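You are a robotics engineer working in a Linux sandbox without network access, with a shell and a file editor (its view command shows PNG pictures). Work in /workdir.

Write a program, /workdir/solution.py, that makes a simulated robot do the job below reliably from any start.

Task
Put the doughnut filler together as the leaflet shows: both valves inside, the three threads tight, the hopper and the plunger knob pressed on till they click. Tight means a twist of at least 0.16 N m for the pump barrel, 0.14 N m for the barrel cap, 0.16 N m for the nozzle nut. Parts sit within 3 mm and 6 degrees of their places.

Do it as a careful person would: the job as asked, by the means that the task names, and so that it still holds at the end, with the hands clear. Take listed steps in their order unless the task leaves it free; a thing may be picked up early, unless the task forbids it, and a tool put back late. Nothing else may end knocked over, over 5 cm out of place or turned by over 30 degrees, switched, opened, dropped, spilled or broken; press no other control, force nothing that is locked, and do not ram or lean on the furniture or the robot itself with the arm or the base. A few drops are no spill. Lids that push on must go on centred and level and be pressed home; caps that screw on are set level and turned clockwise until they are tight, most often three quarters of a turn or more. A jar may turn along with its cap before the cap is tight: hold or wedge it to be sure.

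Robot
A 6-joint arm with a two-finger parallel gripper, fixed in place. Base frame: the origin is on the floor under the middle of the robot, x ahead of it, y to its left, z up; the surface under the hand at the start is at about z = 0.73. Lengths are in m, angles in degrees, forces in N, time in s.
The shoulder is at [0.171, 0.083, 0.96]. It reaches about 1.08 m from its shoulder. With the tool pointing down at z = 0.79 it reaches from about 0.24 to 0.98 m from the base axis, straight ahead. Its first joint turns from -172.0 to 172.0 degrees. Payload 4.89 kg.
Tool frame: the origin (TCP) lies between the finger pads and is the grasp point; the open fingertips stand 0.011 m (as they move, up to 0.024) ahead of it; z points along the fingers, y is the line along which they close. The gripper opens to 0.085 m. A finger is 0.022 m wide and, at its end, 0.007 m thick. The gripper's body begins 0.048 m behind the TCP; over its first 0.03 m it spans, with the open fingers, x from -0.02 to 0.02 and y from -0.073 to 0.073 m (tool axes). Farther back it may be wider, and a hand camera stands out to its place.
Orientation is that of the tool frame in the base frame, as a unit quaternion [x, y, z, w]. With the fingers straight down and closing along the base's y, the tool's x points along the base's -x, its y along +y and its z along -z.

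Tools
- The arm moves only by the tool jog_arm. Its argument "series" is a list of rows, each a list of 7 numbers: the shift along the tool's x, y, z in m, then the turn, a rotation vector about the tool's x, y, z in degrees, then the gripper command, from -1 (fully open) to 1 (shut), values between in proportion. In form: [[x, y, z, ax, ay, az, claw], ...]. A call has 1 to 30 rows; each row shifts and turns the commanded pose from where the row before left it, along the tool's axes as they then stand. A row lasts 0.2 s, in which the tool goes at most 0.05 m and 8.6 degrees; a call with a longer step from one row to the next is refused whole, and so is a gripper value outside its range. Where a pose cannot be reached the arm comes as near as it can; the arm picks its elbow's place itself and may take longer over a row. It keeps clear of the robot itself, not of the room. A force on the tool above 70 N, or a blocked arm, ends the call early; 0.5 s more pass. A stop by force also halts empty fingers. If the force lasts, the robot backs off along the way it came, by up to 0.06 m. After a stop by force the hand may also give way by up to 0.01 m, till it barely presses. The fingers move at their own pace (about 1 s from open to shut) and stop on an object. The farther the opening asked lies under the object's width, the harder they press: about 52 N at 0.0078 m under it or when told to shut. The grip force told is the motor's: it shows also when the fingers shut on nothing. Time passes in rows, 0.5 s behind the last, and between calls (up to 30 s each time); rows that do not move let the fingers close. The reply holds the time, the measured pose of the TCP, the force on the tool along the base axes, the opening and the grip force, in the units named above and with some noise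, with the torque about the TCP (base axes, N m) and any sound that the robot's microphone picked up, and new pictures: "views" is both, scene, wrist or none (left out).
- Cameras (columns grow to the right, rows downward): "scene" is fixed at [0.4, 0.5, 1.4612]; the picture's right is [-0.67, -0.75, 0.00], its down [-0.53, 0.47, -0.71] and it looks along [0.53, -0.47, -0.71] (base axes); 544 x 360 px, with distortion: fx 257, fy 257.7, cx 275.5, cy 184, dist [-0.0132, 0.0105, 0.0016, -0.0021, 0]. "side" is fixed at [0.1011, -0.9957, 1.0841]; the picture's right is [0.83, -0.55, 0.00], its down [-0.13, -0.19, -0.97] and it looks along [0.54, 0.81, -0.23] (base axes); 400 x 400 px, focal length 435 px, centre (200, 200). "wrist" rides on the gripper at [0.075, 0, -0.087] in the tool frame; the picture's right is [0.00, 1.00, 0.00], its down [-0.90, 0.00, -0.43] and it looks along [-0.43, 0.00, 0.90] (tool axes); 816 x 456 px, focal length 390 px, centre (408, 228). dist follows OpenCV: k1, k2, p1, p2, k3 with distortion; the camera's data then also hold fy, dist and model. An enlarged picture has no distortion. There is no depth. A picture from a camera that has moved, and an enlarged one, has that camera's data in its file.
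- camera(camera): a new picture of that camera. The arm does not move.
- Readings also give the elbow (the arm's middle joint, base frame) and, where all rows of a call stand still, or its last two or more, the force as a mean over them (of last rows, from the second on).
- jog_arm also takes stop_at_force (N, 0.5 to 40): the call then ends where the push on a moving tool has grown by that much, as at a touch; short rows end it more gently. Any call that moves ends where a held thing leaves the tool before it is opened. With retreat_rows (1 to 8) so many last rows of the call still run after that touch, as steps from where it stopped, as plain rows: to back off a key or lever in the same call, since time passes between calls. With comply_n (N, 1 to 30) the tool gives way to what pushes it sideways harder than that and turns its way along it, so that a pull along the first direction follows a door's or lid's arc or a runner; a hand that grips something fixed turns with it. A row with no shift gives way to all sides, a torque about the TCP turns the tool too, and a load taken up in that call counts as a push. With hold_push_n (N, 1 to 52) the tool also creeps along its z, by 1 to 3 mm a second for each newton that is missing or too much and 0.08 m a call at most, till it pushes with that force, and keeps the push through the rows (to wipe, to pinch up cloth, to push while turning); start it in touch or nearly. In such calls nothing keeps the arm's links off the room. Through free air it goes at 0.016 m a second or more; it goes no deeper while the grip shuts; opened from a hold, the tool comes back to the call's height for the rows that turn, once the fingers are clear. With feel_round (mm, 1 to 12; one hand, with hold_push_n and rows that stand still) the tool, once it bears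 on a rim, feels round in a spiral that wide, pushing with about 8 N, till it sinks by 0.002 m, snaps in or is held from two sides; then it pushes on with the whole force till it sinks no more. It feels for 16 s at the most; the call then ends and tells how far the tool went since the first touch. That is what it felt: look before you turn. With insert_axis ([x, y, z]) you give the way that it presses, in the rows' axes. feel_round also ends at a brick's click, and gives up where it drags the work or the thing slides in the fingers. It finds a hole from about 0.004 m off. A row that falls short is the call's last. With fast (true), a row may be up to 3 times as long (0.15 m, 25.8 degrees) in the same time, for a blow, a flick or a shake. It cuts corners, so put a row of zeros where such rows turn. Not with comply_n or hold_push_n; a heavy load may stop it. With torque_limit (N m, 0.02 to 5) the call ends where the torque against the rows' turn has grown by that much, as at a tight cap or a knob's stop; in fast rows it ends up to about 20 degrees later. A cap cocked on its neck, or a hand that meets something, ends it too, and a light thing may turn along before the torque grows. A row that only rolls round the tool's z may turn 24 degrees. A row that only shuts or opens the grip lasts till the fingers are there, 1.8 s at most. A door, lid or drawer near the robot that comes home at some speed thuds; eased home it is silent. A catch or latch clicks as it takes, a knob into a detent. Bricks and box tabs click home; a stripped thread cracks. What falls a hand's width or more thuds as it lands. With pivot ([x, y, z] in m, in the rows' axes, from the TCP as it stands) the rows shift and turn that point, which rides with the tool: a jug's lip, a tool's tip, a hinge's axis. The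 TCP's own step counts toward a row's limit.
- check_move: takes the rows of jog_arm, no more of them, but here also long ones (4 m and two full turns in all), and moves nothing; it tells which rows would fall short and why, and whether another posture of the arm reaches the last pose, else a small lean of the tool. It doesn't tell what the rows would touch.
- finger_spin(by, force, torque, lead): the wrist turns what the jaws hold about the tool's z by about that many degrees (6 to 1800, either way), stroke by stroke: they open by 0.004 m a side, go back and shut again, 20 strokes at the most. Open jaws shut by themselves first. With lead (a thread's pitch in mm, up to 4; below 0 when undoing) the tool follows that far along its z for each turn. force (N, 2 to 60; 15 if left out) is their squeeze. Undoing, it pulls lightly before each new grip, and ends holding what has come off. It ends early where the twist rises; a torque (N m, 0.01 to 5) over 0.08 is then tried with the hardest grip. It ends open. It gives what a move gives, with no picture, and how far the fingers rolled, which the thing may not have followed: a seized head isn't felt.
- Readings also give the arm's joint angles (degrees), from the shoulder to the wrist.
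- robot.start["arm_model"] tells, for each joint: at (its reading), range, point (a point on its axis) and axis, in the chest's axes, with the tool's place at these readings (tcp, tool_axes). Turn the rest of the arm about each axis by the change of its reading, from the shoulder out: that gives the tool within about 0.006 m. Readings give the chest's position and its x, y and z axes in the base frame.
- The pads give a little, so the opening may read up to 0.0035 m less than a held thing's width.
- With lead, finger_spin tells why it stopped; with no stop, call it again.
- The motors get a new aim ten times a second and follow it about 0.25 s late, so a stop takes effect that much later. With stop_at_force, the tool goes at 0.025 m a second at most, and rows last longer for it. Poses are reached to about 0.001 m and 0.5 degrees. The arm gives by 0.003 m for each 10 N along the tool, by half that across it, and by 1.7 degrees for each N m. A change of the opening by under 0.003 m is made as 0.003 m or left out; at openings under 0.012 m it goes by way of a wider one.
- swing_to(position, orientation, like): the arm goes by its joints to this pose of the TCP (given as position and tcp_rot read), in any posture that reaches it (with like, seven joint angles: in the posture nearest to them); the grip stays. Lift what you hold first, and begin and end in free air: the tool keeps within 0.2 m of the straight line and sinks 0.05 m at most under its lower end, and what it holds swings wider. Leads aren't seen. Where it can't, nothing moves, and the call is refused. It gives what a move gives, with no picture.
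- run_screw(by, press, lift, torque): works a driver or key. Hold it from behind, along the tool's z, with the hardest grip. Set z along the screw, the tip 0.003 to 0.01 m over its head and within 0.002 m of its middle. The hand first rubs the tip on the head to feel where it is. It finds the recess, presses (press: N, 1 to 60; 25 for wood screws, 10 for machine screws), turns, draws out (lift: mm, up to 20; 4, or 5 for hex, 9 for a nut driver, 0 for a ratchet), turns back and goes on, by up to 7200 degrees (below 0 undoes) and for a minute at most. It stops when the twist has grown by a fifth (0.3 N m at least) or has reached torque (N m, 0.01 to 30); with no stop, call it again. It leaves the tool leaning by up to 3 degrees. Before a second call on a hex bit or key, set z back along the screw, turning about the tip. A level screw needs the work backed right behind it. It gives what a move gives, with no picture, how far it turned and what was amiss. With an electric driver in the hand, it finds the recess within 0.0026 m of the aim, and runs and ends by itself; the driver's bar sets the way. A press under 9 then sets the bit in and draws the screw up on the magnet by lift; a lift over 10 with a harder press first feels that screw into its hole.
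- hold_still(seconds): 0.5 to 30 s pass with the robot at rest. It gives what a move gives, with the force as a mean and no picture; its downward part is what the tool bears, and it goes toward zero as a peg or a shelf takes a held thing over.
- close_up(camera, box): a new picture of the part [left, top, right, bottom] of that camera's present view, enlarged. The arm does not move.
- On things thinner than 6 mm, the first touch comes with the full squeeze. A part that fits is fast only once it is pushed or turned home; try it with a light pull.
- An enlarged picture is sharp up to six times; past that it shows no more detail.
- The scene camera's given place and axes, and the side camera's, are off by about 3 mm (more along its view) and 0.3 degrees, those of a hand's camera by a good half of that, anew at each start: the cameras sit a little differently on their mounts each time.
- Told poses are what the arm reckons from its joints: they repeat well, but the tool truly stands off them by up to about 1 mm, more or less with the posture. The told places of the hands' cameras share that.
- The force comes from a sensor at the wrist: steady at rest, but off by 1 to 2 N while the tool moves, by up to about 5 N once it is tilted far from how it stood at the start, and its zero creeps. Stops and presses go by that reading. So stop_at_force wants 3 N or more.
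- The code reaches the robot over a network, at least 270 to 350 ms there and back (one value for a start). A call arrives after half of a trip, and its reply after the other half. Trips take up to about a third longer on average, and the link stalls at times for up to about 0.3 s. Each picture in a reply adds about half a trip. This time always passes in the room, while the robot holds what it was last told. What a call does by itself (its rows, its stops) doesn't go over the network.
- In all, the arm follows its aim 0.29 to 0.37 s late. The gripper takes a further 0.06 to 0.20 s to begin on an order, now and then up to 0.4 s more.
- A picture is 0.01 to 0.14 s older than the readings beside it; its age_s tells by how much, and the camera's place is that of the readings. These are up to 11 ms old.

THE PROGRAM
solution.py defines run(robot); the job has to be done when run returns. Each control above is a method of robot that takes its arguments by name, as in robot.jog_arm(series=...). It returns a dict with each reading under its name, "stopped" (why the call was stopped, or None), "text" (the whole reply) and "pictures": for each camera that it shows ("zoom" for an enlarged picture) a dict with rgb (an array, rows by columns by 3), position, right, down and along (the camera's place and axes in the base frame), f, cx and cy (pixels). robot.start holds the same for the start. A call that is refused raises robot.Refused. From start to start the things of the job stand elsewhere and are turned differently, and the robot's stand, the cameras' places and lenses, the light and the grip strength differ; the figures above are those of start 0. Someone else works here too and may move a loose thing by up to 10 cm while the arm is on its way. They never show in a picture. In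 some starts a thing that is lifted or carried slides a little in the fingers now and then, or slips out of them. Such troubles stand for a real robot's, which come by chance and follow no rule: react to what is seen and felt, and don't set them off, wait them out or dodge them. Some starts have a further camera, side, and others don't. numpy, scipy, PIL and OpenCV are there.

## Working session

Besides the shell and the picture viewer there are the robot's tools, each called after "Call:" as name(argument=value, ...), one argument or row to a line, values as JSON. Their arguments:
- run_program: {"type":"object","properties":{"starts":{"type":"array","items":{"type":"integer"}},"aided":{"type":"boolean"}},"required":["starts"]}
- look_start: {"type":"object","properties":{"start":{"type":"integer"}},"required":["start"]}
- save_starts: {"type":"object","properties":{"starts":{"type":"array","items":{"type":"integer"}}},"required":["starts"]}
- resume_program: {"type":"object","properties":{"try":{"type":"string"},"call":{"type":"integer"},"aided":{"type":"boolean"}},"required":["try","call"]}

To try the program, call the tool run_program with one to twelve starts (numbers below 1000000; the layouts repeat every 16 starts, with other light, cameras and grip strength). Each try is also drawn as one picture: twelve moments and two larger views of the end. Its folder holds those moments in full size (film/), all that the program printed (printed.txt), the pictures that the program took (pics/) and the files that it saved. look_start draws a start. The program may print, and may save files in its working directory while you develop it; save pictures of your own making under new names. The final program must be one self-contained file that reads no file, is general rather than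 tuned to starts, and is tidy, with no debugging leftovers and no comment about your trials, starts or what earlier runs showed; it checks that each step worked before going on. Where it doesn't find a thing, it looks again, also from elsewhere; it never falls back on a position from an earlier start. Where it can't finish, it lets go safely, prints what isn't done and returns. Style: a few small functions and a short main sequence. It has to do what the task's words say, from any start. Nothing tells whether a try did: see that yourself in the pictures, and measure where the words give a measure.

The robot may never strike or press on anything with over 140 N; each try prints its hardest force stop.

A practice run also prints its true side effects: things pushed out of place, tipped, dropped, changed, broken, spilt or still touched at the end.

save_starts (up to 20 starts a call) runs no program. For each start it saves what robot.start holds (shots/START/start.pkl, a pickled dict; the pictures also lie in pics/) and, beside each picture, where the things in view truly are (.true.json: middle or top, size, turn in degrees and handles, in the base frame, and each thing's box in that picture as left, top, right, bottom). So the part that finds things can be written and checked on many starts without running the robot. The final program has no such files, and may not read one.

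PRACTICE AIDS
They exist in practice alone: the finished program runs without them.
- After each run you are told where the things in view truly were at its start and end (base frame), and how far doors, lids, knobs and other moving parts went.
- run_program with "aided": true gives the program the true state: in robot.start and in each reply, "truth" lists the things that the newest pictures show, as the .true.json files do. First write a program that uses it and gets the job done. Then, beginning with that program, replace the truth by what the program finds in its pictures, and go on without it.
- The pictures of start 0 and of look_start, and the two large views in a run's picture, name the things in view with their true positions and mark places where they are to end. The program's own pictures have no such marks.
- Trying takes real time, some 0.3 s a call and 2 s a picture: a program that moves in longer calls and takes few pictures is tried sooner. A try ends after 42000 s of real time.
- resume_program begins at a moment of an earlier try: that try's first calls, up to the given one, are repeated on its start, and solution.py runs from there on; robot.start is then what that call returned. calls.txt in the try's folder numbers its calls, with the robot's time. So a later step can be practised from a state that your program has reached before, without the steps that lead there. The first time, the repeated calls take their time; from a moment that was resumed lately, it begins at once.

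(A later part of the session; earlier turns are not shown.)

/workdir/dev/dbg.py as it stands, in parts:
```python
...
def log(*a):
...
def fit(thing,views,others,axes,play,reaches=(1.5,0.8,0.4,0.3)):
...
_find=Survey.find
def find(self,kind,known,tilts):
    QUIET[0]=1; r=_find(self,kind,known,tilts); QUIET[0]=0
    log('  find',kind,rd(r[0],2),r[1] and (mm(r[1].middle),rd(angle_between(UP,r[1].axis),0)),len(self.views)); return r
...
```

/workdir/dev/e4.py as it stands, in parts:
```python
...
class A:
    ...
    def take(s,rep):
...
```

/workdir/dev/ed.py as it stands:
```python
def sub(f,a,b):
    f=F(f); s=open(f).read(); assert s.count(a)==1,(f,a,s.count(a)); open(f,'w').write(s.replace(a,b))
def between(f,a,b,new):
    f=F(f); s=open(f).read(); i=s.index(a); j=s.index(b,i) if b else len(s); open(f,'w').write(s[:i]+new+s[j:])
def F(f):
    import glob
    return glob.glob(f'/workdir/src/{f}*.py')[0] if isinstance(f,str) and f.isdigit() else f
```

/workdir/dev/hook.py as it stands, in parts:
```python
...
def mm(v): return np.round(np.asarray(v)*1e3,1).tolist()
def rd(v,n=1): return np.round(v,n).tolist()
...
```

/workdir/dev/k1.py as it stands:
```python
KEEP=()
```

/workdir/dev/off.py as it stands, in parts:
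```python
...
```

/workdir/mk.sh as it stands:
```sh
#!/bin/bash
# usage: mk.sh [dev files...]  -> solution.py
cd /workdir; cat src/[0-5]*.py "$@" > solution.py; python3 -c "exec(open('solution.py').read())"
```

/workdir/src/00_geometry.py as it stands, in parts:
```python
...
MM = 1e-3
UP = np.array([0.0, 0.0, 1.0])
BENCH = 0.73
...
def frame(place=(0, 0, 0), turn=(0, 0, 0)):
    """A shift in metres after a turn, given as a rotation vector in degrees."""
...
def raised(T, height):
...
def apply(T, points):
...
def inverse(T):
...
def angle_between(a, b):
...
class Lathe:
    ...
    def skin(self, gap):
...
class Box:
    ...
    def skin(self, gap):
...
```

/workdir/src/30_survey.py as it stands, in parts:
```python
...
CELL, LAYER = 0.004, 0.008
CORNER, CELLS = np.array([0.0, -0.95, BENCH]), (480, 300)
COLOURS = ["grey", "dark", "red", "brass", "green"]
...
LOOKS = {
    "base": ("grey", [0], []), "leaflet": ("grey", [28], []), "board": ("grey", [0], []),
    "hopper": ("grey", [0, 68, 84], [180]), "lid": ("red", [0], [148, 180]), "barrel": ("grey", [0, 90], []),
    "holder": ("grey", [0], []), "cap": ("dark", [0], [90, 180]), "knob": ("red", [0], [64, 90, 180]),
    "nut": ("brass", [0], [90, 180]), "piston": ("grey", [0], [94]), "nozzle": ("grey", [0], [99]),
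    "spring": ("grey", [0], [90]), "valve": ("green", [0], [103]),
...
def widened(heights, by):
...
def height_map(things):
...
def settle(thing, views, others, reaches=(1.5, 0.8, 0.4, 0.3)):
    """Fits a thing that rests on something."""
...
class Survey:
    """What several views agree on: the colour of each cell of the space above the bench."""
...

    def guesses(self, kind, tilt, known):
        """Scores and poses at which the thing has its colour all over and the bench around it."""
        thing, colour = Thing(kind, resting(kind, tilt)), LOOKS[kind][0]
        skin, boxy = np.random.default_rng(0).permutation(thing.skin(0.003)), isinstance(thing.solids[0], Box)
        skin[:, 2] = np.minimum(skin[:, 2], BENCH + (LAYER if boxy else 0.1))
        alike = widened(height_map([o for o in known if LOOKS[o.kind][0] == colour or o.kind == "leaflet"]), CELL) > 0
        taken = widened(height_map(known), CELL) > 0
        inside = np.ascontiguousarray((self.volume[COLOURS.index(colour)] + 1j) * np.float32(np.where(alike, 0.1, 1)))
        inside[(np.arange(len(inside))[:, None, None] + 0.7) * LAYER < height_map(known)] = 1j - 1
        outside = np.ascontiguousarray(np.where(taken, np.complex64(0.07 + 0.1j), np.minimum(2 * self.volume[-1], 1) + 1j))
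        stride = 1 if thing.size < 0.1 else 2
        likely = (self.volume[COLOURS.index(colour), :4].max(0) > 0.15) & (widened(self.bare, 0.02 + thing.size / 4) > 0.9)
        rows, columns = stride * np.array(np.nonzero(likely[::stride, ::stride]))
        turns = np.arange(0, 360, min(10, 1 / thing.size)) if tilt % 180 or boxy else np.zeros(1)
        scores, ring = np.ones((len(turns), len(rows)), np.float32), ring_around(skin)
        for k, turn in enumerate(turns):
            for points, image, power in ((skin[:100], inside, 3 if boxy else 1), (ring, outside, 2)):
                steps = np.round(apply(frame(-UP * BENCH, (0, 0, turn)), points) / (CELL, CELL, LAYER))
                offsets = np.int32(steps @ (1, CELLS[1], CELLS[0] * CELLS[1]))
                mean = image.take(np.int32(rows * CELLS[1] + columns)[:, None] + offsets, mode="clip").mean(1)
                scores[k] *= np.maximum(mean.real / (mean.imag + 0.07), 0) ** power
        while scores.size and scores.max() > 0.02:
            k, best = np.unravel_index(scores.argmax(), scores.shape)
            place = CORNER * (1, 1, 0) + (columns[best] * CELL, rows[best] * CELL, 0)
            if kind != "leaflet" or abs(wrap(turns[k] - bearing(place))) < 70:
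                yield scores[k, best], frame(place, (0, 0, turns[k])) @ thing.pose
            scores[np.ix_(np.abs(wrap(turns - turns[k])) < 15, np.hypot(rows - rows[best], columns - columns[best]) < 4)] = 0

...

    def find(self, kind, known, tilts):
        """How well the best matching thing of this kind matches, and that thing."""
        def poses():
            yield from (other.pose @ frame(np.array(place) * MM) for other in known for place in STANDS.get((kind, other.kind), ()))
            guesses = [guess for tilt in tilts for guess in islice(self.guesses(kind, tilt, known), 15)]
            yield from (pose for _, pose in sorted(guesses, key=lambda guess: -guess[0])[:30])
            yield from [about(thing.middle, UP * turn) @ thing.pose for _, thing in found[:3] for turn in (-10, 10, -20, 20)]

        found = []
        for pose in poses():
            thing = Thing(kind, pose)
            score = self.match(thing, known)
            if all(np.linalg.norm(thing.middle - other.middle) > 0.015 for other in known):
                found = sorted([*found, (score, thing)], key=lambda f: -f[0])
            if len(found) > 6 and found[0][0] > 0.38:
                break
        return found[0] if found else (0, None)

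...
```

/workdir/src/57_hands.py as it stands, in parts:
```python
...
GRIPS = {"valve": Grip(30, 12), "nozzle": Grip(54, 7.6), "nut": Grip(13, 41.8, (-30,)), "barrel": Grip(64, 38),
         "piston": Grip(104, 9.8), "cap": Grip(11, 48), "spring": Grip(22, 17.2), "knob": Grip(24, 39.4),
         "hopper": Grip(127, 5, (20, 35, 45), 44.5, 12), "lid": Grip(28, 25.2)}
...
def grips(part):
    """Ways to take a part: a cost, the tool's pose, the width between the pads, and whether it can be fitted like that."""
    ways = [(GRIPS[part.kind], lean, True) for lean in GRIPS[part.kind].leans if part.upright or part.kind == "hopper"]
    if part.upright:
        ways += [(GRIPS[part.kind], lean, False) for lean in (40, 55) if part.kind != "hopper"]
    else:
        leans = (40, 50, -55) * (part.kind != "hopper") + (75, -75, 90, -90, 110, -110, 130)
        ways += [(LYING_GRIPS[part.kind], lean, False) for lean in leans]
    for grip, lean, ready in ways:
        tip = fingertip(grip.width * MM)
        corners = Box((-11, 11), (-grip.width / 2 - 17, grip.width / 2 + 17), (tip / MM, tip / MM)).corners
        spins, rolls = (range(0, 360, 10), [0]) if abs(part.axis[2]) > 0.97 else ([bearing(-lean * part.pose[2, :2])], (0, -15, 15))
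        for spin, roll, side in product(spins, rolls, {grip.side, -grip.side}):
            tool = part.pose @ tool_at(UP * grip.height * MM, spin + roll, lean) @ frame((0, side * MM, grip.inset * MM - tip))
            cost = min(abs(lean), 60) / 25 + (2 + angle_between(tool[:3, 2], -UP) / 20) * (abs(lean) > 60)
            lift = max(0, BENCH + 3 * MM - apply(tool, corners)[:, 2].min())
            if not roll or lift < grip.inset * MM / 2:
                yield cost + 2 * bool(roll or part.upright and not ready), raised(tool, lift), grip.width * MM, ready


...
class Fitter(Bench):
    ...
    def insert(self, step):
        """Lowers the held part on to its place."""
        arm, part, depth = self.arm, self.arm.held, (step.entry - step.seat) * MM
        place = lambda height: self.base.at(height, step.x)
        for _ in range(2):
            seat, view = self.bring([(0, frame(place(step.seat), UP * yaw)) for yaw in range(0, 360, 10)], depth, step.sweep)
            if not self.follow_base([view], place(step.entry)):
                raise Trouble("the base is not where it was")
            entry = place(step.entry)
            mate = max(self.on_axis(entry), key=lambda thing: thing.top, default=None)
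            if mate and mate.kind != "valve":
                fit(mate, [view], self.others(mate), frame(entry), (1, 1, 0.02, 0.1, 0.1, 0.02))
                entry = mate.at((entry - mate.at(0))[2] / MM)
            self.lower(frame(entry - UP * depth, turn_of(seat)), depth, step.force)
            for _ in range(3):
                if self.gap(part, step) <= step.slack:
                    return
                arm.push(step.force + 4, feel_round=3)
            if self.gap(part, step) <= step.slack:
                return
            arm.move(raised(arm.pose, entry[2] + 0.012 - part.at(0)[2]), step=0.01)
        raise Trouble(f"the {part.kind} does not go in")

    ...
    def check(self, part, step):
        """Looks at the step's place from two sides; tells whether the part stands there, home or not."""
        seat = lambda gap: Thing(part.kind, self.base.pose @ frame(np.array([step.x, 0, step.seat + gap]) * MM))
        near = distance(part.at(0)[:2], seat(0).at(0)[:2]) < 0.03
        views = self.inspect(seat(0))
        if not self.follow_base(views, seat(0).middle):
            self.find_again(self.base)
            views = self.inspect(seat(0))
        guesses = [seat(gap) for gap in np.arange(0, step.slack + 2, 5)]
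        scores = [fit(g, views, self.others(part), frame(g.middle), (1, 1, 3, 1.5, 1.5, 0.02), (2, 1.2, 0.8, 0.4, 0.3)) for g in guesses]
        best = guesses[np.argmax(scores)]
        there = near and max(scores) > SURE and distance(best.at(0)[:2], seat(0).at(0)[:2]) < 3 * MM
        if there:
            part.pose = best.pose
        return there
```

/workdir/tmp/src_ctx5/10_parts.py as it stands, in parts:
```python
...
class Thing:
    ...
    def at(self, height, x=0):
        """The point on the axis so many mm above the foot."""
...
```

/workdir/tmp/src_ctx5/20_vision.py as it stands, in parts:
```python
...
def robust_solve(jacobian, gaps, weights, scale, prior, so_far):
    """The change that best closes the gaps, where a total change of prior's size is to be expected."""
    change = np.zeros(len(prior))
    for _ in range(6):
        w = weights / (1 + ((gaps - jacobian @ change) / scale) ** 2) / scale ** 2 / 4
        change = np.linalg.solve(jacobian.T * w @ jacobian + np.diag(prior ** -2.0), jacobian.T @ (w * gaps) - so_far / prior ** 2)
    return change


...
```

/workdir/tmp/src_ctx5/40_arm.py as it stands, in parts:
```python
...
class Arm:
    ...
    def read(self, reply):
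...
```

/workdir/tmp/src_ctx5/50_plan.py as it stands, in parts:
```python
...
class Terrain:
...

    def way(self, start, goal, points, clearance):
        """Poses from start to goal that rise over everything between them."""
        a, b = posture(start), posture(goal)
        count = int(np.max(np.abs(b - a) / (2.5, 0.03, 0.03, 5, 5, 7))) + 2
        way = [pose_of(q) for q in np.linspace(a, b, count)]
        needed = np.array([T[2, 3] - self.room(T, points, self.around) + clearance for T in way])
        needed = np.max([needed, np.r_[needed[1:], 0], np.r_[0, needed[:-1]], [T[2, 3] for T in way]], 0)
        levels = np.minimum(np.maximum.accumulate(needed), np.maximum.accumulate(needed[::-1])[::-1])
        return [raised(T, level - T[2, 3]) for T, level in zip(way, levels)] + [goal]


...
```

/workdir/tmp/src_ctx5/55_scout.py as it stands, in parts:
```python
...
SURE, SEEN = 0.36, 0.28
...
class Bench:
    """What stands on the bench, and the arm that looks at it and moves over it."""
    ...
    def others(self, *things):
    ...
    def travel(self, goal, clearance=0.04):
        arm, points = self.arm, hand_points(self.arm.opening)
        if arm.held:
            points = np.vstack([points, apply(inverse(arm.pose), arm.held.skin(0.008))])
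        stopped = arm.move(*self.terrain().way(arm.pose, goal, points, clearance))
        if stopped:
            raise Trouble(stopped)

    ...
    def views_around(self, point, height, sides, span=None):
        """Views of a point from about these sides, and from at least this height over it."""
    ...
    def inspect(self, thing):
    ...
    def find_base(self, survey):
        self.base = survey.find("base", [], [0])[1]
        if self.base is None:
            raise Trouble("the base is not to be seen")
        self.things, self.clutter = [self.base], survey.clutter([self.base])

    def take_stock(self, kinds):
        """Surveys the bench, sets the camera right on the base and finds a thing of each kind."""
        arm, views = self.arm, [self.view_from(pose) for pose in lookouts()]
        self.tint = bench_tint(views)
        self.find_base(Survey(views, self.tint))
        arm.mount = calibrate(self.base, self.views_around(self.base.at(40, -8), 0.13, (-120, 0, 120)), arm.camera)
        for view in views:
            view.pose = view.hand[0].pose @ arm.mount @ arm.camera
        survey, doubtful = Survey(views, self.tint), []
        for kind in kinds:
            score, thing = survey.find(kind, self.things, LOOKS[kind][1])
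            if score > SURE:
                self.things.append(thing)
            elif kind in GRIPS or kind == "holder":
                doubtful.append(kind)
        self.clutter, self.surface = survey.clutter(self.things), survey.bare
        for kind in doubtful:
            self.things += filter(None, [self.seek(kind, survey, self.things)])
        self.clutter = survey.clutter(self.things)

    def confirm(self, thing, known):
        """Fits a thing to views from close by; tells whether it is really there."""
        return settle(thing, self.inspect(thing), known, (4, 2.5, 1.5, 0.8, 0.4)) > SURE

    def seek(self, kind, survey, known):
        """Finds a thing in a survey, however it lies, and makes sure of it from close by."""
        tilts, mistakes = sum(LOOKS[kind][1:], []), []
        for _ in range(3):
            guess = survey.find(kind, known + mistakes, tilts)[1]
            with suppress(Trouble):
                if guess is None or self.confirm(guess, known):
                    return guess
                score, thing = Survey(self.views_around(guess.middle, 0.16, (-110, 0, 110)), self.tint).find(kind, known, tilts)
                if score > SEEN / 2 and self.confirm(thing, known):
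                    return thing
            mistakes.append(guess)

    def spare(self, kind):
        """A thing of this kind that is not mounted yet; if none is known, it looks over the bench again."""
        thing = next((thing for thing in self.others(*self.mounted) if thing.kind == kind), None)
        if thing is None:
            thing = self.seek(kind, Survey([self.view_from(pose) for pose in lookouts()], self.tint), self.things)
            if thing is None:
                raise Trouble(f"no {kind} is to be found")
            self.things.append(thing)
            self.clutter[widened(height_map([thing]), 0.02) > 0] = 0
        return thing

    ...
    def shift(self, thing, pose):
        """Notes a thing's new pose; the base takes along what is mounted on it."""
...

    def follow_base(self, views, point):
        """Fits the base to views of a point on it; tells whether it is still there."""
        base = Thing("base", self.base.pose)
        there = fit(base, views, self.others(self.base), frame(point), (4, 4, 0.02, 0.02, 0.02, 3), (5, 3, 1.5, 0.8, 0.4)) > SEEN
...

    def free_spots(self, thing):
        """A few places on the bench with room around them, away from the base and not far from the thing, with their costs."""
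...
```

```bash
cd /workdir && pkill -f t_flip; cat tmp/f1.txt | tail -3; cat > /tmp/e.py <<'EOF'
exec(open('/workdir/dev/ed.py').read())
# base fit
between('55','    def follow_base','    def free_spots','''    def follow_base(self, views, point, play, reaches):
        """Fits the base to views of a point on it; tells whether it is still there."""
        base = Thing("base", self.base.pose)
        there = fit(base, views, self.others(self.base), frame(point), play, reaches) > SEEN
        if there:
            self.shift(self.base, raised(base.pose, BENCH - base.at(0)[2]))
        return there

''')
sub('57','self.follow_base([view], place(step.entry)):','self.follow_base([view], place(step.entry), (0.6, 0.6, 0.6, 0.02, 0.02, 0.3), (1.5, 0.8, 0.4)):')
sub('57','self.follow_base(views, seat(0).middle):','self.follow_base(views, seat(0).middle, (4, 4, 0.02, 0.02, 0.02, 3), (5, 3, 1.5, 0.8, 0.4)):')
# low carry
sub('50','''    def way(self, start, goal, points, clearance):
        """Poses from start to goal that rise over everything between them."""''','''    def way(self, start, goal, points, clearance, low):
        """Poses from start to goal that rise over everything between them; if low, no sooner than they must."""''')
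sub('50','''        needed = np.max([needed, np.r_[needed[1:], 0], np.r_[0, needed[:-1]], [T[2, 3] for T in way]], 0)
''','''        direct = np.array([T[2, 3] for T in way])
        if low:
            direct[1:-1] = direct.min()
        needed = np.max([needed, np.r_[needed[1:], 0], np.r_[0, needed[:-1]], direct], 0)
''')
sub('55','way(arm.pose, goal, points, clearance))','way(arm.pose, goal, points, clearance, low=bool(arm.held)))')
# floors
sub('30','''    def guesses(self, kind, tilt, known):
        """Scores and poses at which the thing has its colour all over and the bench around it."""''','''    def guesses(self, kind, tilt, known, floors):
        """Scores and poses, on the floors' heights, at which the thing has its colour all over and the bench around it."""''')
sub('30','''        likely = (self.volume[COLOURS.index(colour), :4].max(0) > 0.15) & (widened(self.bare, 0.02 + thing.size / 4) > 0.9)
        rows, columns = stride * np.array(np.nonzero(likely[::stride, ::stride]))
''','''        likely = (self.volume[COLOURS.index(colour), :4].max(0) > 0.15) & (widened(self.bare, 0.02 + thing.size / 4) > 0.9)
        rows, columns = stride * np.array(np.nonzero((likely | (floors > 0))[::stride, ::stride]))
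        cells = np.int32(np.ravel_multi_index((np.int32(floors[rows, columns] / LAYER + 0.5), rows, columns), inside.shape))
''')
sub('30','image.take(np.int32(rows * CELLS[1] + columns)[:, None] + offsets, mode="clip")','image.take(cells[:, None] + offsets, mode="clip")')
sub('30','(columns[best] * CELL, rows[best] * CELL, 0)','(columns[best] * CELL, rows[best] * CELL, floors[rows[best], columns[best]])')
sub('30','''    def find(self, kind, known, tilts):
        """How well the best matching thing of this kind matches, and that thing."""
        def poses():''','''    def find(self, kind, known, fallen=False):
        """How well the best matching thing of this kind matches, and that thing; fallen, it may lie any way and on others."""
        tilts = LOOKS[kind][1] + LOOKS[kind][2] * fallen
        floors = height_map([other for other in known if fallen and kind in GRIPS and other.kind in ("base", "board")])

        def poses():''')
sub('30','self.guesses(kind, tilt, known), 15)','self.guesses(kind, tilt, known, floors), 15)')
sub('55','survey.find("base", [], [0])','survey.find("base", [])')
sub('55','survey.find(kind, self.things, LOOKS[kind][1])','survey.find(kind, self.things)')
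between('55','    def confirm','    def spare','''    def confirm(self, thing, known):
        """Fits a thing, resting or leaning, to views from close by; tells whether it is really there."""
        views = self.inspect(thing)
        if settle(thing, views, known, (4, 2.5, 1.5, 0.8, 0.4)) > SURE:
            return True
        return fit(thing, views, known, frame(thing.middle), (5, 5, 5, 15, 15, 15), (8, 6, 4, 2.5, 1.5, 0.8, 0.4)) > SURE + 0.1

    def seek(self, kind, survey, known):
        """Finds a thing in a survey, however it lies, and makes sure of it from close by."""
        mistakes = []
        for _ in range(3):
            guess = survey.find(kind, known + mistakes, fallen=True)[1]
            if guess is None:
                return None
            mistakes.append(Thing(kind, guess.pose))
            with suppress(Trouble):
                if self.confirm(guess, known):
                    return guess
                views = self.views_around(mistakes[-1].middle, 0.16, (-110, 0, 110))
                score, thing = Survey(views, self.tint).find(kind, known, fallen=True)
                if score > SEEN / 2 and self.confirm(thing, known):
                    return thing

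''')
sub('57','lift = max(0, BENCH + 3 * MM - apply(tool, corners)[:, 2].min())','lift = max(0, floor + 3 * MM - apply(tool, corners)[:, 2].min())')
sub('57','''    for grip, lean, ready in ways:
''','''    floor = max(BENCH, part.skin(0.004)[:, 2].min())
    for grip, lean, ready in ways:
''')
sub('59','''    for _ in range(6):
        try:
            if not placed''','''    for _ in range(8):
        try:
            if not placed''')
sub('dev/dbg.py','''def find(self,kind,known,tilts):
    QUIET[0]=1; r=_find(self,kind,known,tilts); QUIET[0]=0''','''def find(self,kind,known,fallen=False):
    QUIET[0]=1; r=_find(self,kind,known,fallen); QUIET[0]=0''')
EOF
python3 /tmp/e.py && cat > dev/drop.py <<'EOF'


# ================= dev: open the fingers during a carry, once per part (recovery test)
DROPPED=set(); RNG=None
_travel=Bench.travel
def travel(self,goal,clearance=0.04):
    global RNG
    arm=self.arm; part=arm.held
    if RNG is None: RNG=np.random.default_rng(int(abs(arm.robot.start['position'][0])*1e4)+int(arm.robot.start['pictures']['wrist']['rgb'].sum())%1000)
    if not part or id(part) in DROPPED or RNG.random()>DROP_SHARE: return _travel(self,goal,clearance)
    robot=arm.robot
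    class Slippery:
        def jog_arm(s,series,**k):
            n=min(int(RNG.integers(3,10)),max(1,len(series)-3))
            rows=series[:n]+[[*r[:6],-1.0] for r in series[n:n+3]]
            robot.jog_arm(series=rows); r=robot.jog_arm(series=[[0,0,0,0,0,0,-1.0]]*2); r['stopped']='test drop'; return r
    DROPPED.add(id(part)); arm.robot=Slippery()
    try: _travel(self,goal,clearance)
    finally:
        arm.robot=robot; arm.claw=-1.0; log('  DROP',part.kind,mm(part.middle-BENCH*UP),'tilt',rd(angle_between(UP,part.axis),0),'base-rel',mm(apply(inverse(self.base.pose),part.middle)[:2]))
Bench.travel=travel
DROP_SHARE=0.6
EOF
./mk.sh dev/hook.py dev/dbg.py dev/k1.py dev/drop.py
ls dev; ls runs/015_start48
```

```text
knob 180  L130>T90 L40>T0 ok x3
nut 90  L40>T0 ok x10 | L90>T90 L40>T0 ok x2 | L55>T0 ok x6
nut 180  L130>T90 L40>T0 ok x3
c1.py
dbg.py
drop.py
e1.py
e2.py
e3.py
e4.py
e5.py
ed.py
g1.py
g2.py
geo.py
h1.py
h2.py
h3.py
hook.py
k1.py
lib0.py
m1.py
m2.py
m3.py
m4.py
m5.py
m6.py
montage.py
off.py
p0.py
p1.py
prof.py
prof2.py
rect.py
resume.py
sum.sh
t_bar.py
t_col.py
t_dbg.py
t_far.py
t_flip.py
t_hop.py
t_moved.py
t_p2.py
t_plan.py
t_state.py
t_survey.py
ts.sh
x1.py
calls.txt
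film
film.png
pics
printed.txt
solution.py
survey.pkl
```

```bash
cd /workdir; grep -n "fallen\|low=" solution.py | head -20; cat dev/t_survey.py | head -30
```

```text
535:    def find(self, kind, known, fallen=False):
536:        """How well the best matching thing of this kind matches, and that thing; fallen, it may lie any way and on others."""
537:        tilts = LOOKS[kind][1] + LOOKS[kind][2] * fallen
538:        floors = height_map([other for other in known if fallen and kind in GRIPS and other.kind in ("base", "board")])
789:        stopped = arm.move(*self.terrain().way(arm.pose, goal, points, clearance, low=bool(arm.held)))
851:            guess = survey.find(kind, known + mistakes, fallen=True)[1]
859:                score, thing = Survey(views, self.tint).find(kind, known, fallen=True)
1349:def find(self,kind,known,fallen=False):
1350:    QUIET[0]=1; r=_find(self,kind,known,fallen); QUIET[0]=0
exec(open('/workdir/dev/off.py').read())
def load(f):
    o,T=pickle.load(open(f,'rb'))
    return [View(p,camera_pose(p),[Thing('hand',H,hand_solids(85))]) for H,p in o],T
if __name__=='__main__':
  for n in sys.argv[1:]:
    views,T=load(glob.glob(f'runs/0[01][75]_start{n}/survey.pkl')[0]); t0=time.time()
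    S=Survey(views,bench_tint(views)); known=[]; s=f'{n} '
    for kind in list(LOOKS)+['valve']:
        sc,t=S.find(kind,known,LOOKS[kind][1])
        if not t: s+=f'|{kind} NONE'; continue
        known.append(t); m=middle_of(t)
        tr=[x for x in T if x['name']==NAMES.get(kind,kind) and x['centre'][1]<0.7] or ([x for x in T if x['name']=='piston'] if kind=='holder' else [])
        e=min([np.linalg.norm((m-x['centre'])[:2]+(0.02*unit(t.axis[:2]) if kind=='leaflet' else 0)) for x in tr])*1e3 if tr else -1
        if kind=='valve' and tr: T.remove(min(tr,key=lambda x:np.linalg.norm(m-x['centre'])))
        s+=f'|{kind[:4]} '+(f'!{e:.0f}mm ' if e>7 else '')+f'{sc*100:.0f}'
    print(s,f'{time.time()-t0:.0f}s',flush=True)
    pickle.dump([(t.kind,t.pose) for t in known],open(f'tmp/known{n}.pkl','wb'))
    H=S.clutter(known); K=height_map(known); cv2.imwrite(f'tmp/h{n}.png',np.uint8(np.clip(np.dstack([H*800+60*(H>0),S.bare*60,K*800+60*(K>0)]),0,255)))
```

```bash
cd /workdir && sed -i 's/S.find(kind,known,LOOKS\[kind\]\[1\])/S.find(kind,known,FALLEN)/; s/^if __name__/FALLEN=bool(os.environ.get("FALLEN"))\nif __name__/; /pickle.dump(\[(t.kind/d' dev/t_survey.py && (timeout 500 python3 dev/t_survey.py 48 50 & FALLEN=1 timeout 500 python3 dev/t_survey.py 48 50 | sed 's/^/fallen /'; wait)
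```

```text
48 |base 51|leaf 69|boar 52|hopp 54|lid 62|barr 40|hold 43|cap 43|knob 53|nut 40|pist 41|nozz 46|spri 43|valv 35|valv 34 25s
50 |base 47|leaf 43|boar 42|hopp 42|lid 46|barr 27|hold 39|cap 45|knob 46|nut 51|pist 46|nozz 33|spri 39|valv 40|valv 38 34s
fallen 48 |base 51|leaf 69|boar 52|hopp 54|lid 62|barr 40|hold 43|cap 43|knob 47|nut 40|pist 41|nozz 46|spri 43|valv 35|valv 34 39s
fallen 50 |base 47|leaf 43|boar 42|hopp 42|lid 44|barr 27|hold 39|cap 45|knob 46|nut 51|pist 46|nozz 33|spri 39|valv 40|valv 38 47s
```

Call:
run_program(
  starts=[120,121,122,123,124,125,126,129],
)

```text
start 120: the program ran to its end; ended at 2550 s after 1109 calls; force stops 0; side effects: none; picture: runs/024_start120/film.png
truly, at the start (base frame, m): filler base middle [0.529, -0.253, 0.76], turned 13.0 degrees; valve middle [0.784, -0.154, 0.748], turned -143.0 degrees; valve middle [0.717, -0.234, 0.748], turned 157.0 degrees; piston middle [0.771, -0.482, 0.791], turned -71.0 degrees; return spring middle [0.576, -0.394, 0.745], turned -114.0 degrees; filling nozzle middle [0.358, -0.416, 0.772], turned -45.0 degrees; hopper lid middle [0.729, 0.138, 0.747], turned -145.0 degrees; pump barrel middle [0.645, -0.461, 0.749], turned -36.0 degrees; barrel cap middle [0.429, -0.421, 0.738], turned -4.0 degrees; plunger knob middle [0.535, -0.671, 0.744], turned -34.0 degrees; nozzle nut middle [0.716, -0.346, 0.738], turned -121.0 degrees; hopper middle [0.653, -0.068, 0.802], turned -95.0 degrees; draining board middle [0.607, -0.076, 0.739], turned -95.0 degrees
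truly, at the end (base frame, m): filler base middle [0.529, -0.253, 0.76], turned 13.0 degrees; valve middle [0.611, -0.236, 0.79], turned -7.0 degrees; valve middle [0.455, -0.271, 0.789], turned 139.0 degrees; piston middle [0.771, -0.482, 0.791], turned -71.0 degrees; return spring middle [0.576, -0.394, 0.745], turned -114.0 degrees; filling nozzle middle [0.529, -0.465, 0.743], turned 131.0 degrees; hopper lid middle [0.729, 0.138, 0.747], turned -145.0 degrees; pump barrel middle [0.645, -0.461, 0.749], turned -36.0 degrees; barrel cap middle [0.428, -0.422, 0.738], turned -3.0 degrees; plunger knob middle [0.535, -0.671, 0.744], turned -34.0 degrees; nozzle nut middle [0.524, -0.491, 0.75], turned 170.0 degrees; hopper middle [0.653, -0.068, 0.802], turned -95.0 degrees; order ticket middle [0.598, -0.718, 0.769], turned -90.0 degrees; piston holder middle [0.771, -0.482, 0.741], turned -71.0 degrees; ticket holder middle [0.598, -0.718, 0.742], turned -90.0 degrees; sealed chocolate doughnut middle [0.571, -0.831, 0.77], turned -90.0 degrees
nozzle: test drop
nut: test drop
nut: the nut does not go in
nut: the nut does not go in
nut: the nut does not go in
nut: the nut does not go in
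nut: the nut is not where it was
nut: the fingers met something on the way to the nut
nut: the nut cannot be stood up
Stopped: the nut could not be fitted. Not done: nut, barrel, piston, cap, spring, knob, hopper, lid

start 121: the program ran to its end; ended at 595 s after 290 calls; force stops 0; side effects: none; picture: runs/024_start121/film.png
truly, at the start (base frame, m): filler base middle [0.425, -0.16, 0.76], turned 178.0 degrees; valve middle [0.462, -0.27, 0.748], turned 150.0 degrees; valve middle [0.713, -0.184, 0.748], turned -26.0 degrees; piston middle [0.664, -0.512, 0.791], turned -99.0 degrees; return spring middle [0.64, -0.601, 0.745], turned -167.0 degrees; filling nozzle middle [0.629, -0.249, 0.772], turned 32.0 degrees; hopper lid middle [0.607, 0.23, 0.747], turned -71.0 degrees; pump barrel middle [0.425, -0.473, 0.749], turned -156.0 degrees; barrel cap middle [0.418, -0.339, 0.738], turned -29.0 degrees; plunger knob middle [0.549, -0.289, 0.744], turned 129.0 degrees; nozzle nut middle [0.389, -0.557, 0.738], turned -173.0 degrees; hopper middle [0.614, 0.076, 0.775], turned -147.0 degrees
truly, at the end (base frame, m): filler base middle [0.425, -0.16, 0.76], turned 178.0 degrees; valve middle [0.449, -0.398, 0.739], turned -138.0 degrees; valve middle [0.501, -0.163, 0.789], turned -36.0 degrees; piston middle [0.664, -0.512, 0.791], turned -99.0 degrees; return spring middle [0.64, -0.601, 0.745], turned -167.0 degrees; filling nozzle middle [0.629, -0.249, 0.772], turned 32.0 degrees; hopper lid middle [0.607, 0.23, 0.747], turned -71.0 degrees; pump barrel middle [0.425, -0.473, 0.749], turned -156.0 degrees; barrel cap middle [0.419, -0.34, 0.738], turned -28.0 degrees; plunger knob middle [0.549, -0.289, 0.744], turned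 129.0 degrees; nozzle nut middle [0.389, -0.557, 0.738], turned -173.0 degrees; hopper middle [0.614, 0.076, 0.775], turned -147.0 degrees; draining board middle [0.643, -0.013, 0.739], turned -90.0 degrees
valve: test drop
valve: the fingers missed the valve
valve: the fingers missed the valve
valve: the fingers missed the valve
valve: the fingers missed the valve
valve: the fingers missed the valve
valve: the fingers missed the valve
valve: the fingers missed the valve
Stopped: the valve could not be fitted. Not done: valve, nozzle, nut, barrel, piston, cap, spring, knob, hopper, lid

start 122: the program ran to its end; ended at 786 s after 406 calls; force stops 0; side effects: none; picture: runs/024_start122/film.png
truly, at the start (base frame, m): filler base middle [0.571, -0.237, 0.76], turned -90.0 degrees; valve middle [0.463, 0.021, 0.748], turned 104.0 degrees; valve middle [0.669, -0.062, 0.748], turned -112.0 degrees; piston middle [0.705, -0.376, 0.791], turned -113.0 degrees; return spring middle [0.568, -0.489, 0.745], turned -139.0 degrees; filling nozzle middle [0.402, -0.233, 0.772], turned 16.0 degrees; hopper lid middle [0.348, 0.143, 0.747], turned -99.0 degrees; pump barrel middle [0.691, -0.228, 0.749], turned 143.0 degrees; barrel cap middle [0.779, -0.555, 0.738], turned 105.0 degrees; plunger knob middle [0.465, -0.346, 0.744], turned 178.0 degrees; nozzle nut middle [0.661, -0.464, 0.738], turned -10.0 degrees; hopper middle [0.437, -0.071, 0.77], turned -12.0 degrees; draining board middle [0.598, 0.04, 0.739], turned -90.0 degrees; leaflet middle [0.861, -0.233, 0.863], turned -88.0 degrees; piston holder middle [0.705, -0.376, 0.741], turned -113.0 degrees
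truly, at the end (base frame, m): filler base middle [0.571, -0.237, 0.76], turned -90.0 degrees; valve middle [0.571, -0.161, 0.789], turned -103.0 degrees; valve middle [0.757, -0.324, 0.739], turned -6.0 degrees; piston middle [0.705, -0.376, 0.791], turned -113.0 degrees; return spring middle [0.568, -0.489, 0.745], turned -139.0 degrees; filling nozzle middle [0.402, -0.233, 0.772], turned 16.0 degrees; hopper lid middle [0.348, 0.143, 0.747], turned -99.0 degrees; pump barrel middle [0.716, -0.194, 0.749], turned 53.0 degrees; barrel cap middle [0.779, -0.555, 0.738], turned 105.0 degrees; plunger knob middle [0.465, -0.346, 0.744], turned 178.0 degrees; nozzle nut middle [0.661, -0.464, 0.738], turned -10.0 degrees; hopper middle [0.437, -0.071, 0.77], turned -12.0 degrees; piston holder middle [0.705, -0.376, 0.741], turned -113.0 degrees; leaflet middle [0.861, -0.233, 0.863], turned -88.0 degrees; order ticket middle [0.548, -0.618, 0.769], turned -90.0 degrees; ticket holder middle [0.548, -0.618, 0.742], turned -90.0 degrees
valve: test drop
valve: test drop
valve: the fingers missed the valve
valve: the fingers missed the valve
valve: the fingers missed the valve
valve: the fingers missed the valve
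valve: the fingers missed the valve
valve: the fingers missed the valve
valve: the fingers missed the valve
Stopped: the valve could not be fitted. Not done: valve, nozzle, nut, barrel, piston, cap, spring, knob, hopper, lid

start 123: the program ran to its end; ended at 564 s after 286 calls; force stops 0; side effects: none; picture: runs/024_start123/film.png
truly, at the start (base frame, m): filler base middle [0.579, -0.289, 0.76], turned -86.0 degrees; valve middle [0.734, -0.159, 0.748], turned 114.0 degrees; valve middle [0.461, -0.241, 0.748], turned -66.0 degrees; piston middle [0.753, -0.522, 0.791], turned -52.0 degrees; return spring middle [0.739, -0.317, 0.745], turned -140.0 degrees; filling nozzle middle [0.707, -0.372, 0.772], turned 92.0 degrees; hopper lid middle [0.645, 0.126, 0.747], turned 120.0 degrees; pump barrel middle [0.549, -0.506, 0.749], turned -171.0 degrees; barrel cap middle [0.395, -0.276, 0.738], turned -4.0 degrees; plunger knob middle [0.358, -0.441, 0.744], turned -131.0 degrees; nozzle nut middle [0.334, -0.539, 0.738], turned 167.0 degrees; hopper middle [0.406, -0.11, 0.77], turned 160.0 degrees; draining board middle [0.598, -0.06, 0.739], turned -90.0 degrees
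truly, at the end (base frame, m): filler base middle [0.579, -0.289, 0.76], turned -86.0 degrees; valve middle [0.76, -0.292, 0.739], turned 89.0 degrees; valve middle [0.574, -0.214, 0.789], turned -55.0 degrees; piston middle [0.753, -0.522, 0.791], turned -52.0 degrees; return spring middle [0.74, -0.318, 0.745], turned -140.0 degrees; filling nozzle middle [0.707, -0.372, 0.772], turned 92.0 degrees; hopper lid middle [0.645, 0.126, 0.747], turned 120.0 degrees; pump barrel middle [0.549, -0.506, 0.749], turned -171.0 degrees; barrel cap middle [0.395, -0.276, 0.738], turned -4.0 degrees; plunger knob middle [0.358, -0.441, 0.744], turned -131.0 degrees; nozzle nut middle [0.334, -0.539, 0.738], turned 167.0 degrees; hopper middle [0.406, -0.11, 0.77], turned 160.0 degrees; piston holder middle [0.753, -0.522, 0.741], turned -52.0 degrees; leaflet middle [0.874, -0.244, 0.863], turned -89.0 degrees; draining board middle [0.598, -0.06, 0.739], turned -90.0 degrees; order ticket middle [0.548, -0.718, 0.769], turned -90.0 degrees
valve: test drop
valve: the fingers missed the valve
valve: the fingers missed the valve
valve: the fingers missed the valve
valve: the fingers missed the valve
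valve: the fingers missed the valve
valve: the fingers missed the valve
valve: the fingers missed the valve
Stopped: the valve could not be fitted. Not done: valve, nozzle, nut, barrel, piston, cap, spring, knob, hopper, lid

start 124: the program ran to its end; ended at 3094 s after 1589 calls; force stops 0; side effects: none; picture: runs/024_start124/film.png
truly, at the start (base frame, m): filler base middle [0.634, -0.118, 0.76], turned -88.0 degrees; valve middle [0.464, -0.062, 0.748], turned -4.0 degrees; valve middle [0.574, -0.276, 0.748], turned 36.0 degrees; piston middle [0.719, -0.398, 0.791], turned -88.0 degrees; return spring middle [0.656, -0.324, 0.745], turned -37.0 degrees; filling nozzle middle [0.526, -0.172, 0.772], turned 151.0 degrees; hopper lid middle [0.557, 0.259, 0.747], turned -52.0 degrees; pump barrel middle [0.897, -0.421, 0.749], turned -166.0 degrees; barrel cap middle [0.532, -0.48, 0.738], turned 144.0 degrees; plunger knob middle [0.475, -0.263, 0.744], turned 180.0 degrees; nozzle nut middle [0.366, -0.367, 0.738], turned 109.0 degrees; hopper middle [0.731, 0.217, 0.77], turned 124.0 degrees; draining board middle [0.648, 0.09, 0.739], turned -90.0 degrees; leaflet middle [0.888, -0.127, 0.863], turned -86.0 degrees
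truly, at the end (base frame, m): filler base middle [0.634, -0.118, 0.76], turned -89.0 degrees; valve middle [0.636, -0.202, 0.789], turned -4.0 degrees; valve middle [0.632, -0.043, 0.789], turned 44.0 degrees; piston middle [0.634, -0.13, 0.837], turned -78.0 degrees; return spring middle [0.635, -0.13, 0.866], turned 138.0 degrees; filling nozzle middle [0.636, -0.202, 0.827], turned -115.0 degrees; hopper lid middle [0.557, 0.259, 0.747], turned -52.0 degrees; pump barrel middle [0.634, -0.13, 0.808], turned 37.0 degrees; barrel cap middle [0.634, -0.13, 0.843], turned -102.0 degrees; plunger knob middle [0.634, -0.13, 0.898], turned -137.0 degrees; nozzle nut middle [0.636, -0.202, 0.784], turned -133.0 degrees; hopper middle [0.732, 0.114, 0.785], turned 105.0 degrees; draining board middle [0.647, 0.09, 0.739], turned -90.0 degrees; leaflet middle [0.891, -0.129, 0.863], turned -87.0 degrees
valve: test drop
nozzle: test drop
cap: test drop
spring: test drop
knob: test drop
hopper: test drop
Stopped: the hopper is not to be found. Not done: hopper, lid

start 125: the program ran to its end; ended at 3747 s after 1803 calls; force stops 0; side effects: none; picture: runs/024_start125/film.png
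truly, at the start (base frame, m): filler base middle [0.578, -0.185, 0.76], turned -90.0 degrees; valve middle [0.411, -0.044, 0.748], turned -146.0 degrees; valve middle [0.512, 0.156, 0.748], turned 124.0 degrees; piston middle [0.677, -0.389, 0.791], turned -88.0 degrees; return spring middle [0.561, -0.51, 0.745], turned -19.0 degrees; filling nozzle middle [0.614, -0.512, 0.772], turned 63.0 degrees; hopper lid middle [0.576, 0.251, 0.747], turned 162.0 degrees; pump barrel middle [0.69, -0.228, 0.749], turned -78.0 degrees; barrel cap middle [0.702, -0.14, 0.738], turned 4.0 degrees; plunger knob middle [0.435, -0.443, 0.744], turned -65.0 degrees; nozzle nut middle [0.606, -0.366, 0.738], turned -88.0 degrees; hopper middle [0.389, -0.203, 0.77], turned 78.0 degrees; draining board middle [0.598, 0.04, 0.739], turned -90.0 degrees; piston holder middle [0.677, -0.389, 0.741], turned -88.0 degrees; leaflet middle [0.859, -0.249, 0.863], turned -86.0 degrees
truly, at the end (base frame, m): filler base middle [0.578, -0.185, 0.76], turned -90.0 degrees; valve middle [0.579, -0.109, 0.789], turned -56.0 degrees; valve middle [0.578, -0.27, 0.79], turned 127.0 degrees; piston middle [0.578, -0.196, 0.837], turned -82.0 degrees; return spring middle [0.578, -0.196, 0.866], turned 19.0 degrees; filling nozzle middle [0.578, -0.269, 0.827], turned -137.0 degrees; hopper lid middle [0.578, -0.108, 0.921], turned 122.0 degrees; pump barrel middle [0.578, -0.197, 0.808], turned 63.0 degrees; barrel cap middle [0.578, -0.197, 0.843], turned -137.0 degrees; plunger knob middle [0.578, -0.196, 0.898], turned 152.0 degrees; nozzle nut middle [0.578, -0.269, 0.784], turned 109.0 degrees; hopper middle [0.578, -0.109, 0.846], turned 54.0 degrees; draining board middle [0.598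, 0.04, 0.739], turned -90.0 degrees; leaflet middle [0.859, -0.249, 0.863], turned -86.0 degrees; piston holder middle [0.677, -0.389, 0.741], turned -89.0 degrees
nozzle: test drop
nut: test drop
nut: the nut does not go in
nut: the nut does not go in
barrel: test drop
cap: test drop
spring: test drop
knob: test drop

start 126: the program ran to its end; ended at 3344 s after 1655 calls; force stops 0; side effects: none; picture: runs/024_start126/film.png
truly, at the start (base frame, m): filler base middle [0.626, -0.16, 0.76], turned 88.0 degrees; valve middle [0.743, -0.071, 0.748], turned -66.0 degrees; valve middle [0.769, -0.161, 0.748], turned -14.0 degrees; piston middle [0.715, -0.507, 0.791], turned -87.0 degrees; return spring middle [0.632, -0.338, 0.745], turned 17.0 degrees; filling nozzle middle [0.761, -0.343, 0.772], turned 162.0 degrees; hopper lid middle [0.806, 0.259, 0.747], turned 179.0 degrees; pump barrel middle [0.552, -0.332, 0.749], turned -43.0 degrees; barrel cap middle [0.655, -0.422, 0.738], turned 105.0 degrees; plunger knob middle [0.736, -0.272, 0.744], turned 58.0 degrees; nozzle nut middle [0.459, -0.206, 0.738], turned -111.0 degrees; hopper middle [0.72, 0.071, 0.802], turned -114.0 degrees; draining board middle [0.674, 0.079, 0.739], turned -114.0 degrees
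truly, at the end (base frame, m): filler base middle [0.626, -0.16, 0.76], turned 88.0 degrees; valve middle [0.63, -0.076, 0.789], turned -67.0 degrees; valve middle [0.623, -0.236, 0.789], turned -34.0 degrees; piston middle [0.627, -0.148, 0.838], turned 178.0 degrees; return spring middle [0.711, -0.237, 0.739], turned -68.0 degrees; filling nozzle middle [0.63, -0.076, 0.827], turned -178.0 degrees; hopper lid middle [0.806, 0.259, 0.747], turned 179.0 degrees; pump barrel middle [0.627, -0.148, 0.808], turned -14.0 degrees; barrel cap middle [0.627, -0.148, 0.843], turned -160.0 degrees; plunger knob middle [0.736, -0.273, 0.744], turned 58.0 degrees; nozzle nut middle [0.629, -0.076, 0.784], turned -22.0 degrees; hopper middle [0.72, 0.071, 0.802], turned -114.0 degrees; leaflet middle [0.967, -0.185, 0.863], turned -90.0 degrees; piston holder middle [0.715, -0.507, 0.741], turned -87.0 degrees; draining board middle [0.674, 0.079, 0.739], turned -114.0 degrees; order ticket middle [0.648, -0.618, 0.769], turned -90.0 degrees
valve: test drop
valve: the valve is not where it was
barrel: test drop
piston: test drop
spring: test drop
spring: there is no room to take the spring
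spring: there is no room to take the spring
spring: there is no room to take the spring
spring: there is no room to take the spring
spring: there is no room to take the spring
spring: there is no room to take the spring
spring: there is no room to take the spring
Stopped: the spring could not be fitted. Not done: spring, knob, hopper, lid

start 129: the program ran to its end; ended at 934 s after 438 calls; force stops 0; side effects: none; picture: runs/024_start129/film.png
truly, at the start (base frame, m): filler base middle [0.589, -0.117, 0.76], turned -6.0 degrees; valve middle [0.558, -0.23, 0.748], turned -6.0 degrees; valve middle [0.62, 0.262, 0.748], turned 168.0 degrees; piston middle [0.598, -0.506, 0.791], turned -80.0 degrees; return spring middle [0.382, -0.195, 0.745], turned 36.0 degrees; filling nozzle middle [0.479, -0.391, 0.772], turned 97.0 degrees; hopper lid middle [0.395, 0.131, 0.747], turned -122.0 degrees; pump barrel middle [0.491, -0.275, 0.749], turned -53.0 degrees; barrel cap middle [0.569, -0.368, 0.738], turned 145.0 degrees; plunger knob middle [0.627, -0.587, 0.744], turned -139.0 degrees; nozzle nut middle [0.501, -0.48, 0.738], turned -124.0 degrees; hopper middle [0.678, 0.148, 0.776], turned -160.0 degrees; draining board middle [0.617, 0.056, 0.739], turned -86.0 degrees
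truly, at the end (base frame, m): filler base middle [0.589, -0.117, 0.76], turned -6.0 degrees; valve middle [0.514, -0.109, 0.789], turned 18.0 degrees; valve middle [0.65, 0.208, 0.74], turned -145.0 degrees; piston middle [0.598, -0.506, 0.791], turned -80.0 degrees; return spring middle [0.382, -0.195, 0.745], turned 36.0 degrees; filling nozzle middle [0.479, -0.391, 0.772], turned 97.0 degrees; hopper lid middle [0.395, 0.131, 0.747], turned -122.0 degrees; pump barrel middle [0.491, -0.275, 0.749], turned -53.0 degrees; barrel cap middle [0.569, -0.368, 0.738], turned 145.0 degrees; plunger knob middle [0.627, -0.587, 0.744], turned -139.0 degrees; nozzle nut middle [0.501, -0.48, 0.738], turned -124.0 degrees; hopper middle [0.678, 0.148, 0.776], turned -160.0 degrees; draining board middle [0.617, 0.056, 0.739], turned -86.0 degrees; leaflet middle [0.855, -0.236, 0.863], turned -85.0 degrees
valve: test drop
valve: test drop
Stopped: the valve is not to be found. Not done: valve, nozzle, nut, barrel, piston, cap, spring, knob, hopper, lid
```

```bash
cd /workdir
for s in 121 122 123 129; do echo == $s; grep -A16 "DROP" runs/024_start$s/log.txt | grep -v "check 0\.\|test drop" | cut -c1-130 | tail -14; done
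```

```text
== 121
  DROP valve [339.9, -158.0, 93.1] tilt 0.0 base-rel [72.4, -0.3]
CHECK valve True -0.7 tilt 1.1 t297 z126.2 F[-0.3, -0.4, -0.2] w84.7/0
   fit#13 valve grasp 0.39 moved [0.8, 0.1, 0.3] 1.8 tilt 2.9 z 40.6
  !! grasp the fingers missed the valve
CHECK valve True -2.3 tilt 1.3 t339 z127.0 F[-0.6, -0.4, -0.7] w85.2/0
   fit#16 valve grasp 0.34 moved [0.3, -0.1, 0.2] 0.7 tilt 1.9 z 38.9
  !! grasp the fingers missed the valve
== 122
 grasp valve t288 z29.8 F[0.4, 0.9, 1.6] w12.0/44 inhand [27.0, -0.9, 4.0] lean 27.0
   fit#10 valve check_held 0.7 moved [-0.0, -0.0, -0.0] 0.0 tilt 102.7 z 44.1
   fit#11 valve check_held 0.71 moved [-0.0, -0.0, -0.0] 0.0 tilt 103.1 z 35.9
    ~ t302 z30.0 F[-1.5, -0.8, 2.4] w12.0/44 stopped in row 6: F
 lower gap 0.9 off [-0.0, 0.0] tilt 103.0 t302 z30.0 F[-1.5, -0.8, 2.4] w12.0/44
   fit#12 valve look_over 0.57 moved [1.1, -0.3, -0.4] 0.2 tilt 103.2 z 12.9
--
  DROP valve [570.6, -320.8, 92.5] tilt 0.0 base-rel [71.6, -0.4]
CHECK valve True -2.7 tilt 0.2 t506 z126.6 F[-0.6, -0.1, 0.0] w84.8/0
   fit#29 valve grasp 0.37 moved [-0.0, -0.2, 0.0] 0.0 tilt 0.2 z 38.3
  !! grasp the fingers missed the valve
CHECK valve True -2.7 tilt 0.7 t545 z128.1 F[-0.2, -0.3, -0.8] w85.3/0
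   fit#32 valve grasp 0.4 moved [0.0, -0.3, 0.0] 0.0 tilt 0.7 z 38.3
  !! grasp the fingers missed the valve
== 123
  DROP valve [603.8, -355.9, 91.7] tilt 0.0 base-rel [55.8, 19.8]
CHECK valve True -1.9 tilt 0.4 t277 z127.7 F[-0.2, -0.7, 0.4] w85.3/0
   fit#12 valve grasp 0.39 moved [0.1, -0.1, 0.0] 0.0 tilt 0.4 z 39.2
  !! grasp the fingers missed the valve
CHECK valve True -1.4 tilt 1.1 t316 z127.9 F[-0.2, -1.0, 0.2] w85.3/0
   fit#15 valve grasp 0.38 moved [-0.1, 0.4, 0.1] 0.4 tilt 1.4 z 39.7
  !! grasp the fingers missed the valve
== 129
--
  DROP valve [651.7, 188.6, 131.0] tilt 0.0 base-rel [16.1, 311.6]
CHECK valve False 71.9 tilt 0.2 t432 z126.3 F[-0.2, -2.0, 0.3] w85.2/0
  find valve 0.35 ([519.9, -92.5, 808.9], 0.0) 4
   fit#25 valve confirm 0.25 moved [-1.4, 0.7, -0.0] 0.0 tilt 0.0 z 60.9
   fit#26 valve confirm 0.26 moved [-5.8, 2.3, 6.0] 10.3 tilt 10.3 z 66.9
  find valve 0.29 ([554.8, -352.2, 739.4], 105.0) 3
   fit#27 valve confirm 0.15 moved [-1.5, 2.4, -0.2] 2.8 tilt 104.0 z 14.0
   fit#28 valve confirm 0.15 moved [1.1, 2.8, 0.2] 16.0 tilt 89.8 z 14.2
  find valve 0.34 ([494.4, -165.7, 749.1], 104.0) 4
   fit#29 valve confirm 0.11 moved [-3.2, -2.3, -0.5] 10.6 tilt 102.5 z 22.8
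   fit#30 valve confirm 0.17 moved [-1.6, -2.7, 3.5] 27.6 tilt 107.6 z 26.3
  find valve 0.26 ([523.7, -65.2, 747.6], 111.0) 3
   fit#31 valve confirm 0.24 moved [-1.2, 1.2, -0.3] 1.1 tilt 109.7 z 23.6
```

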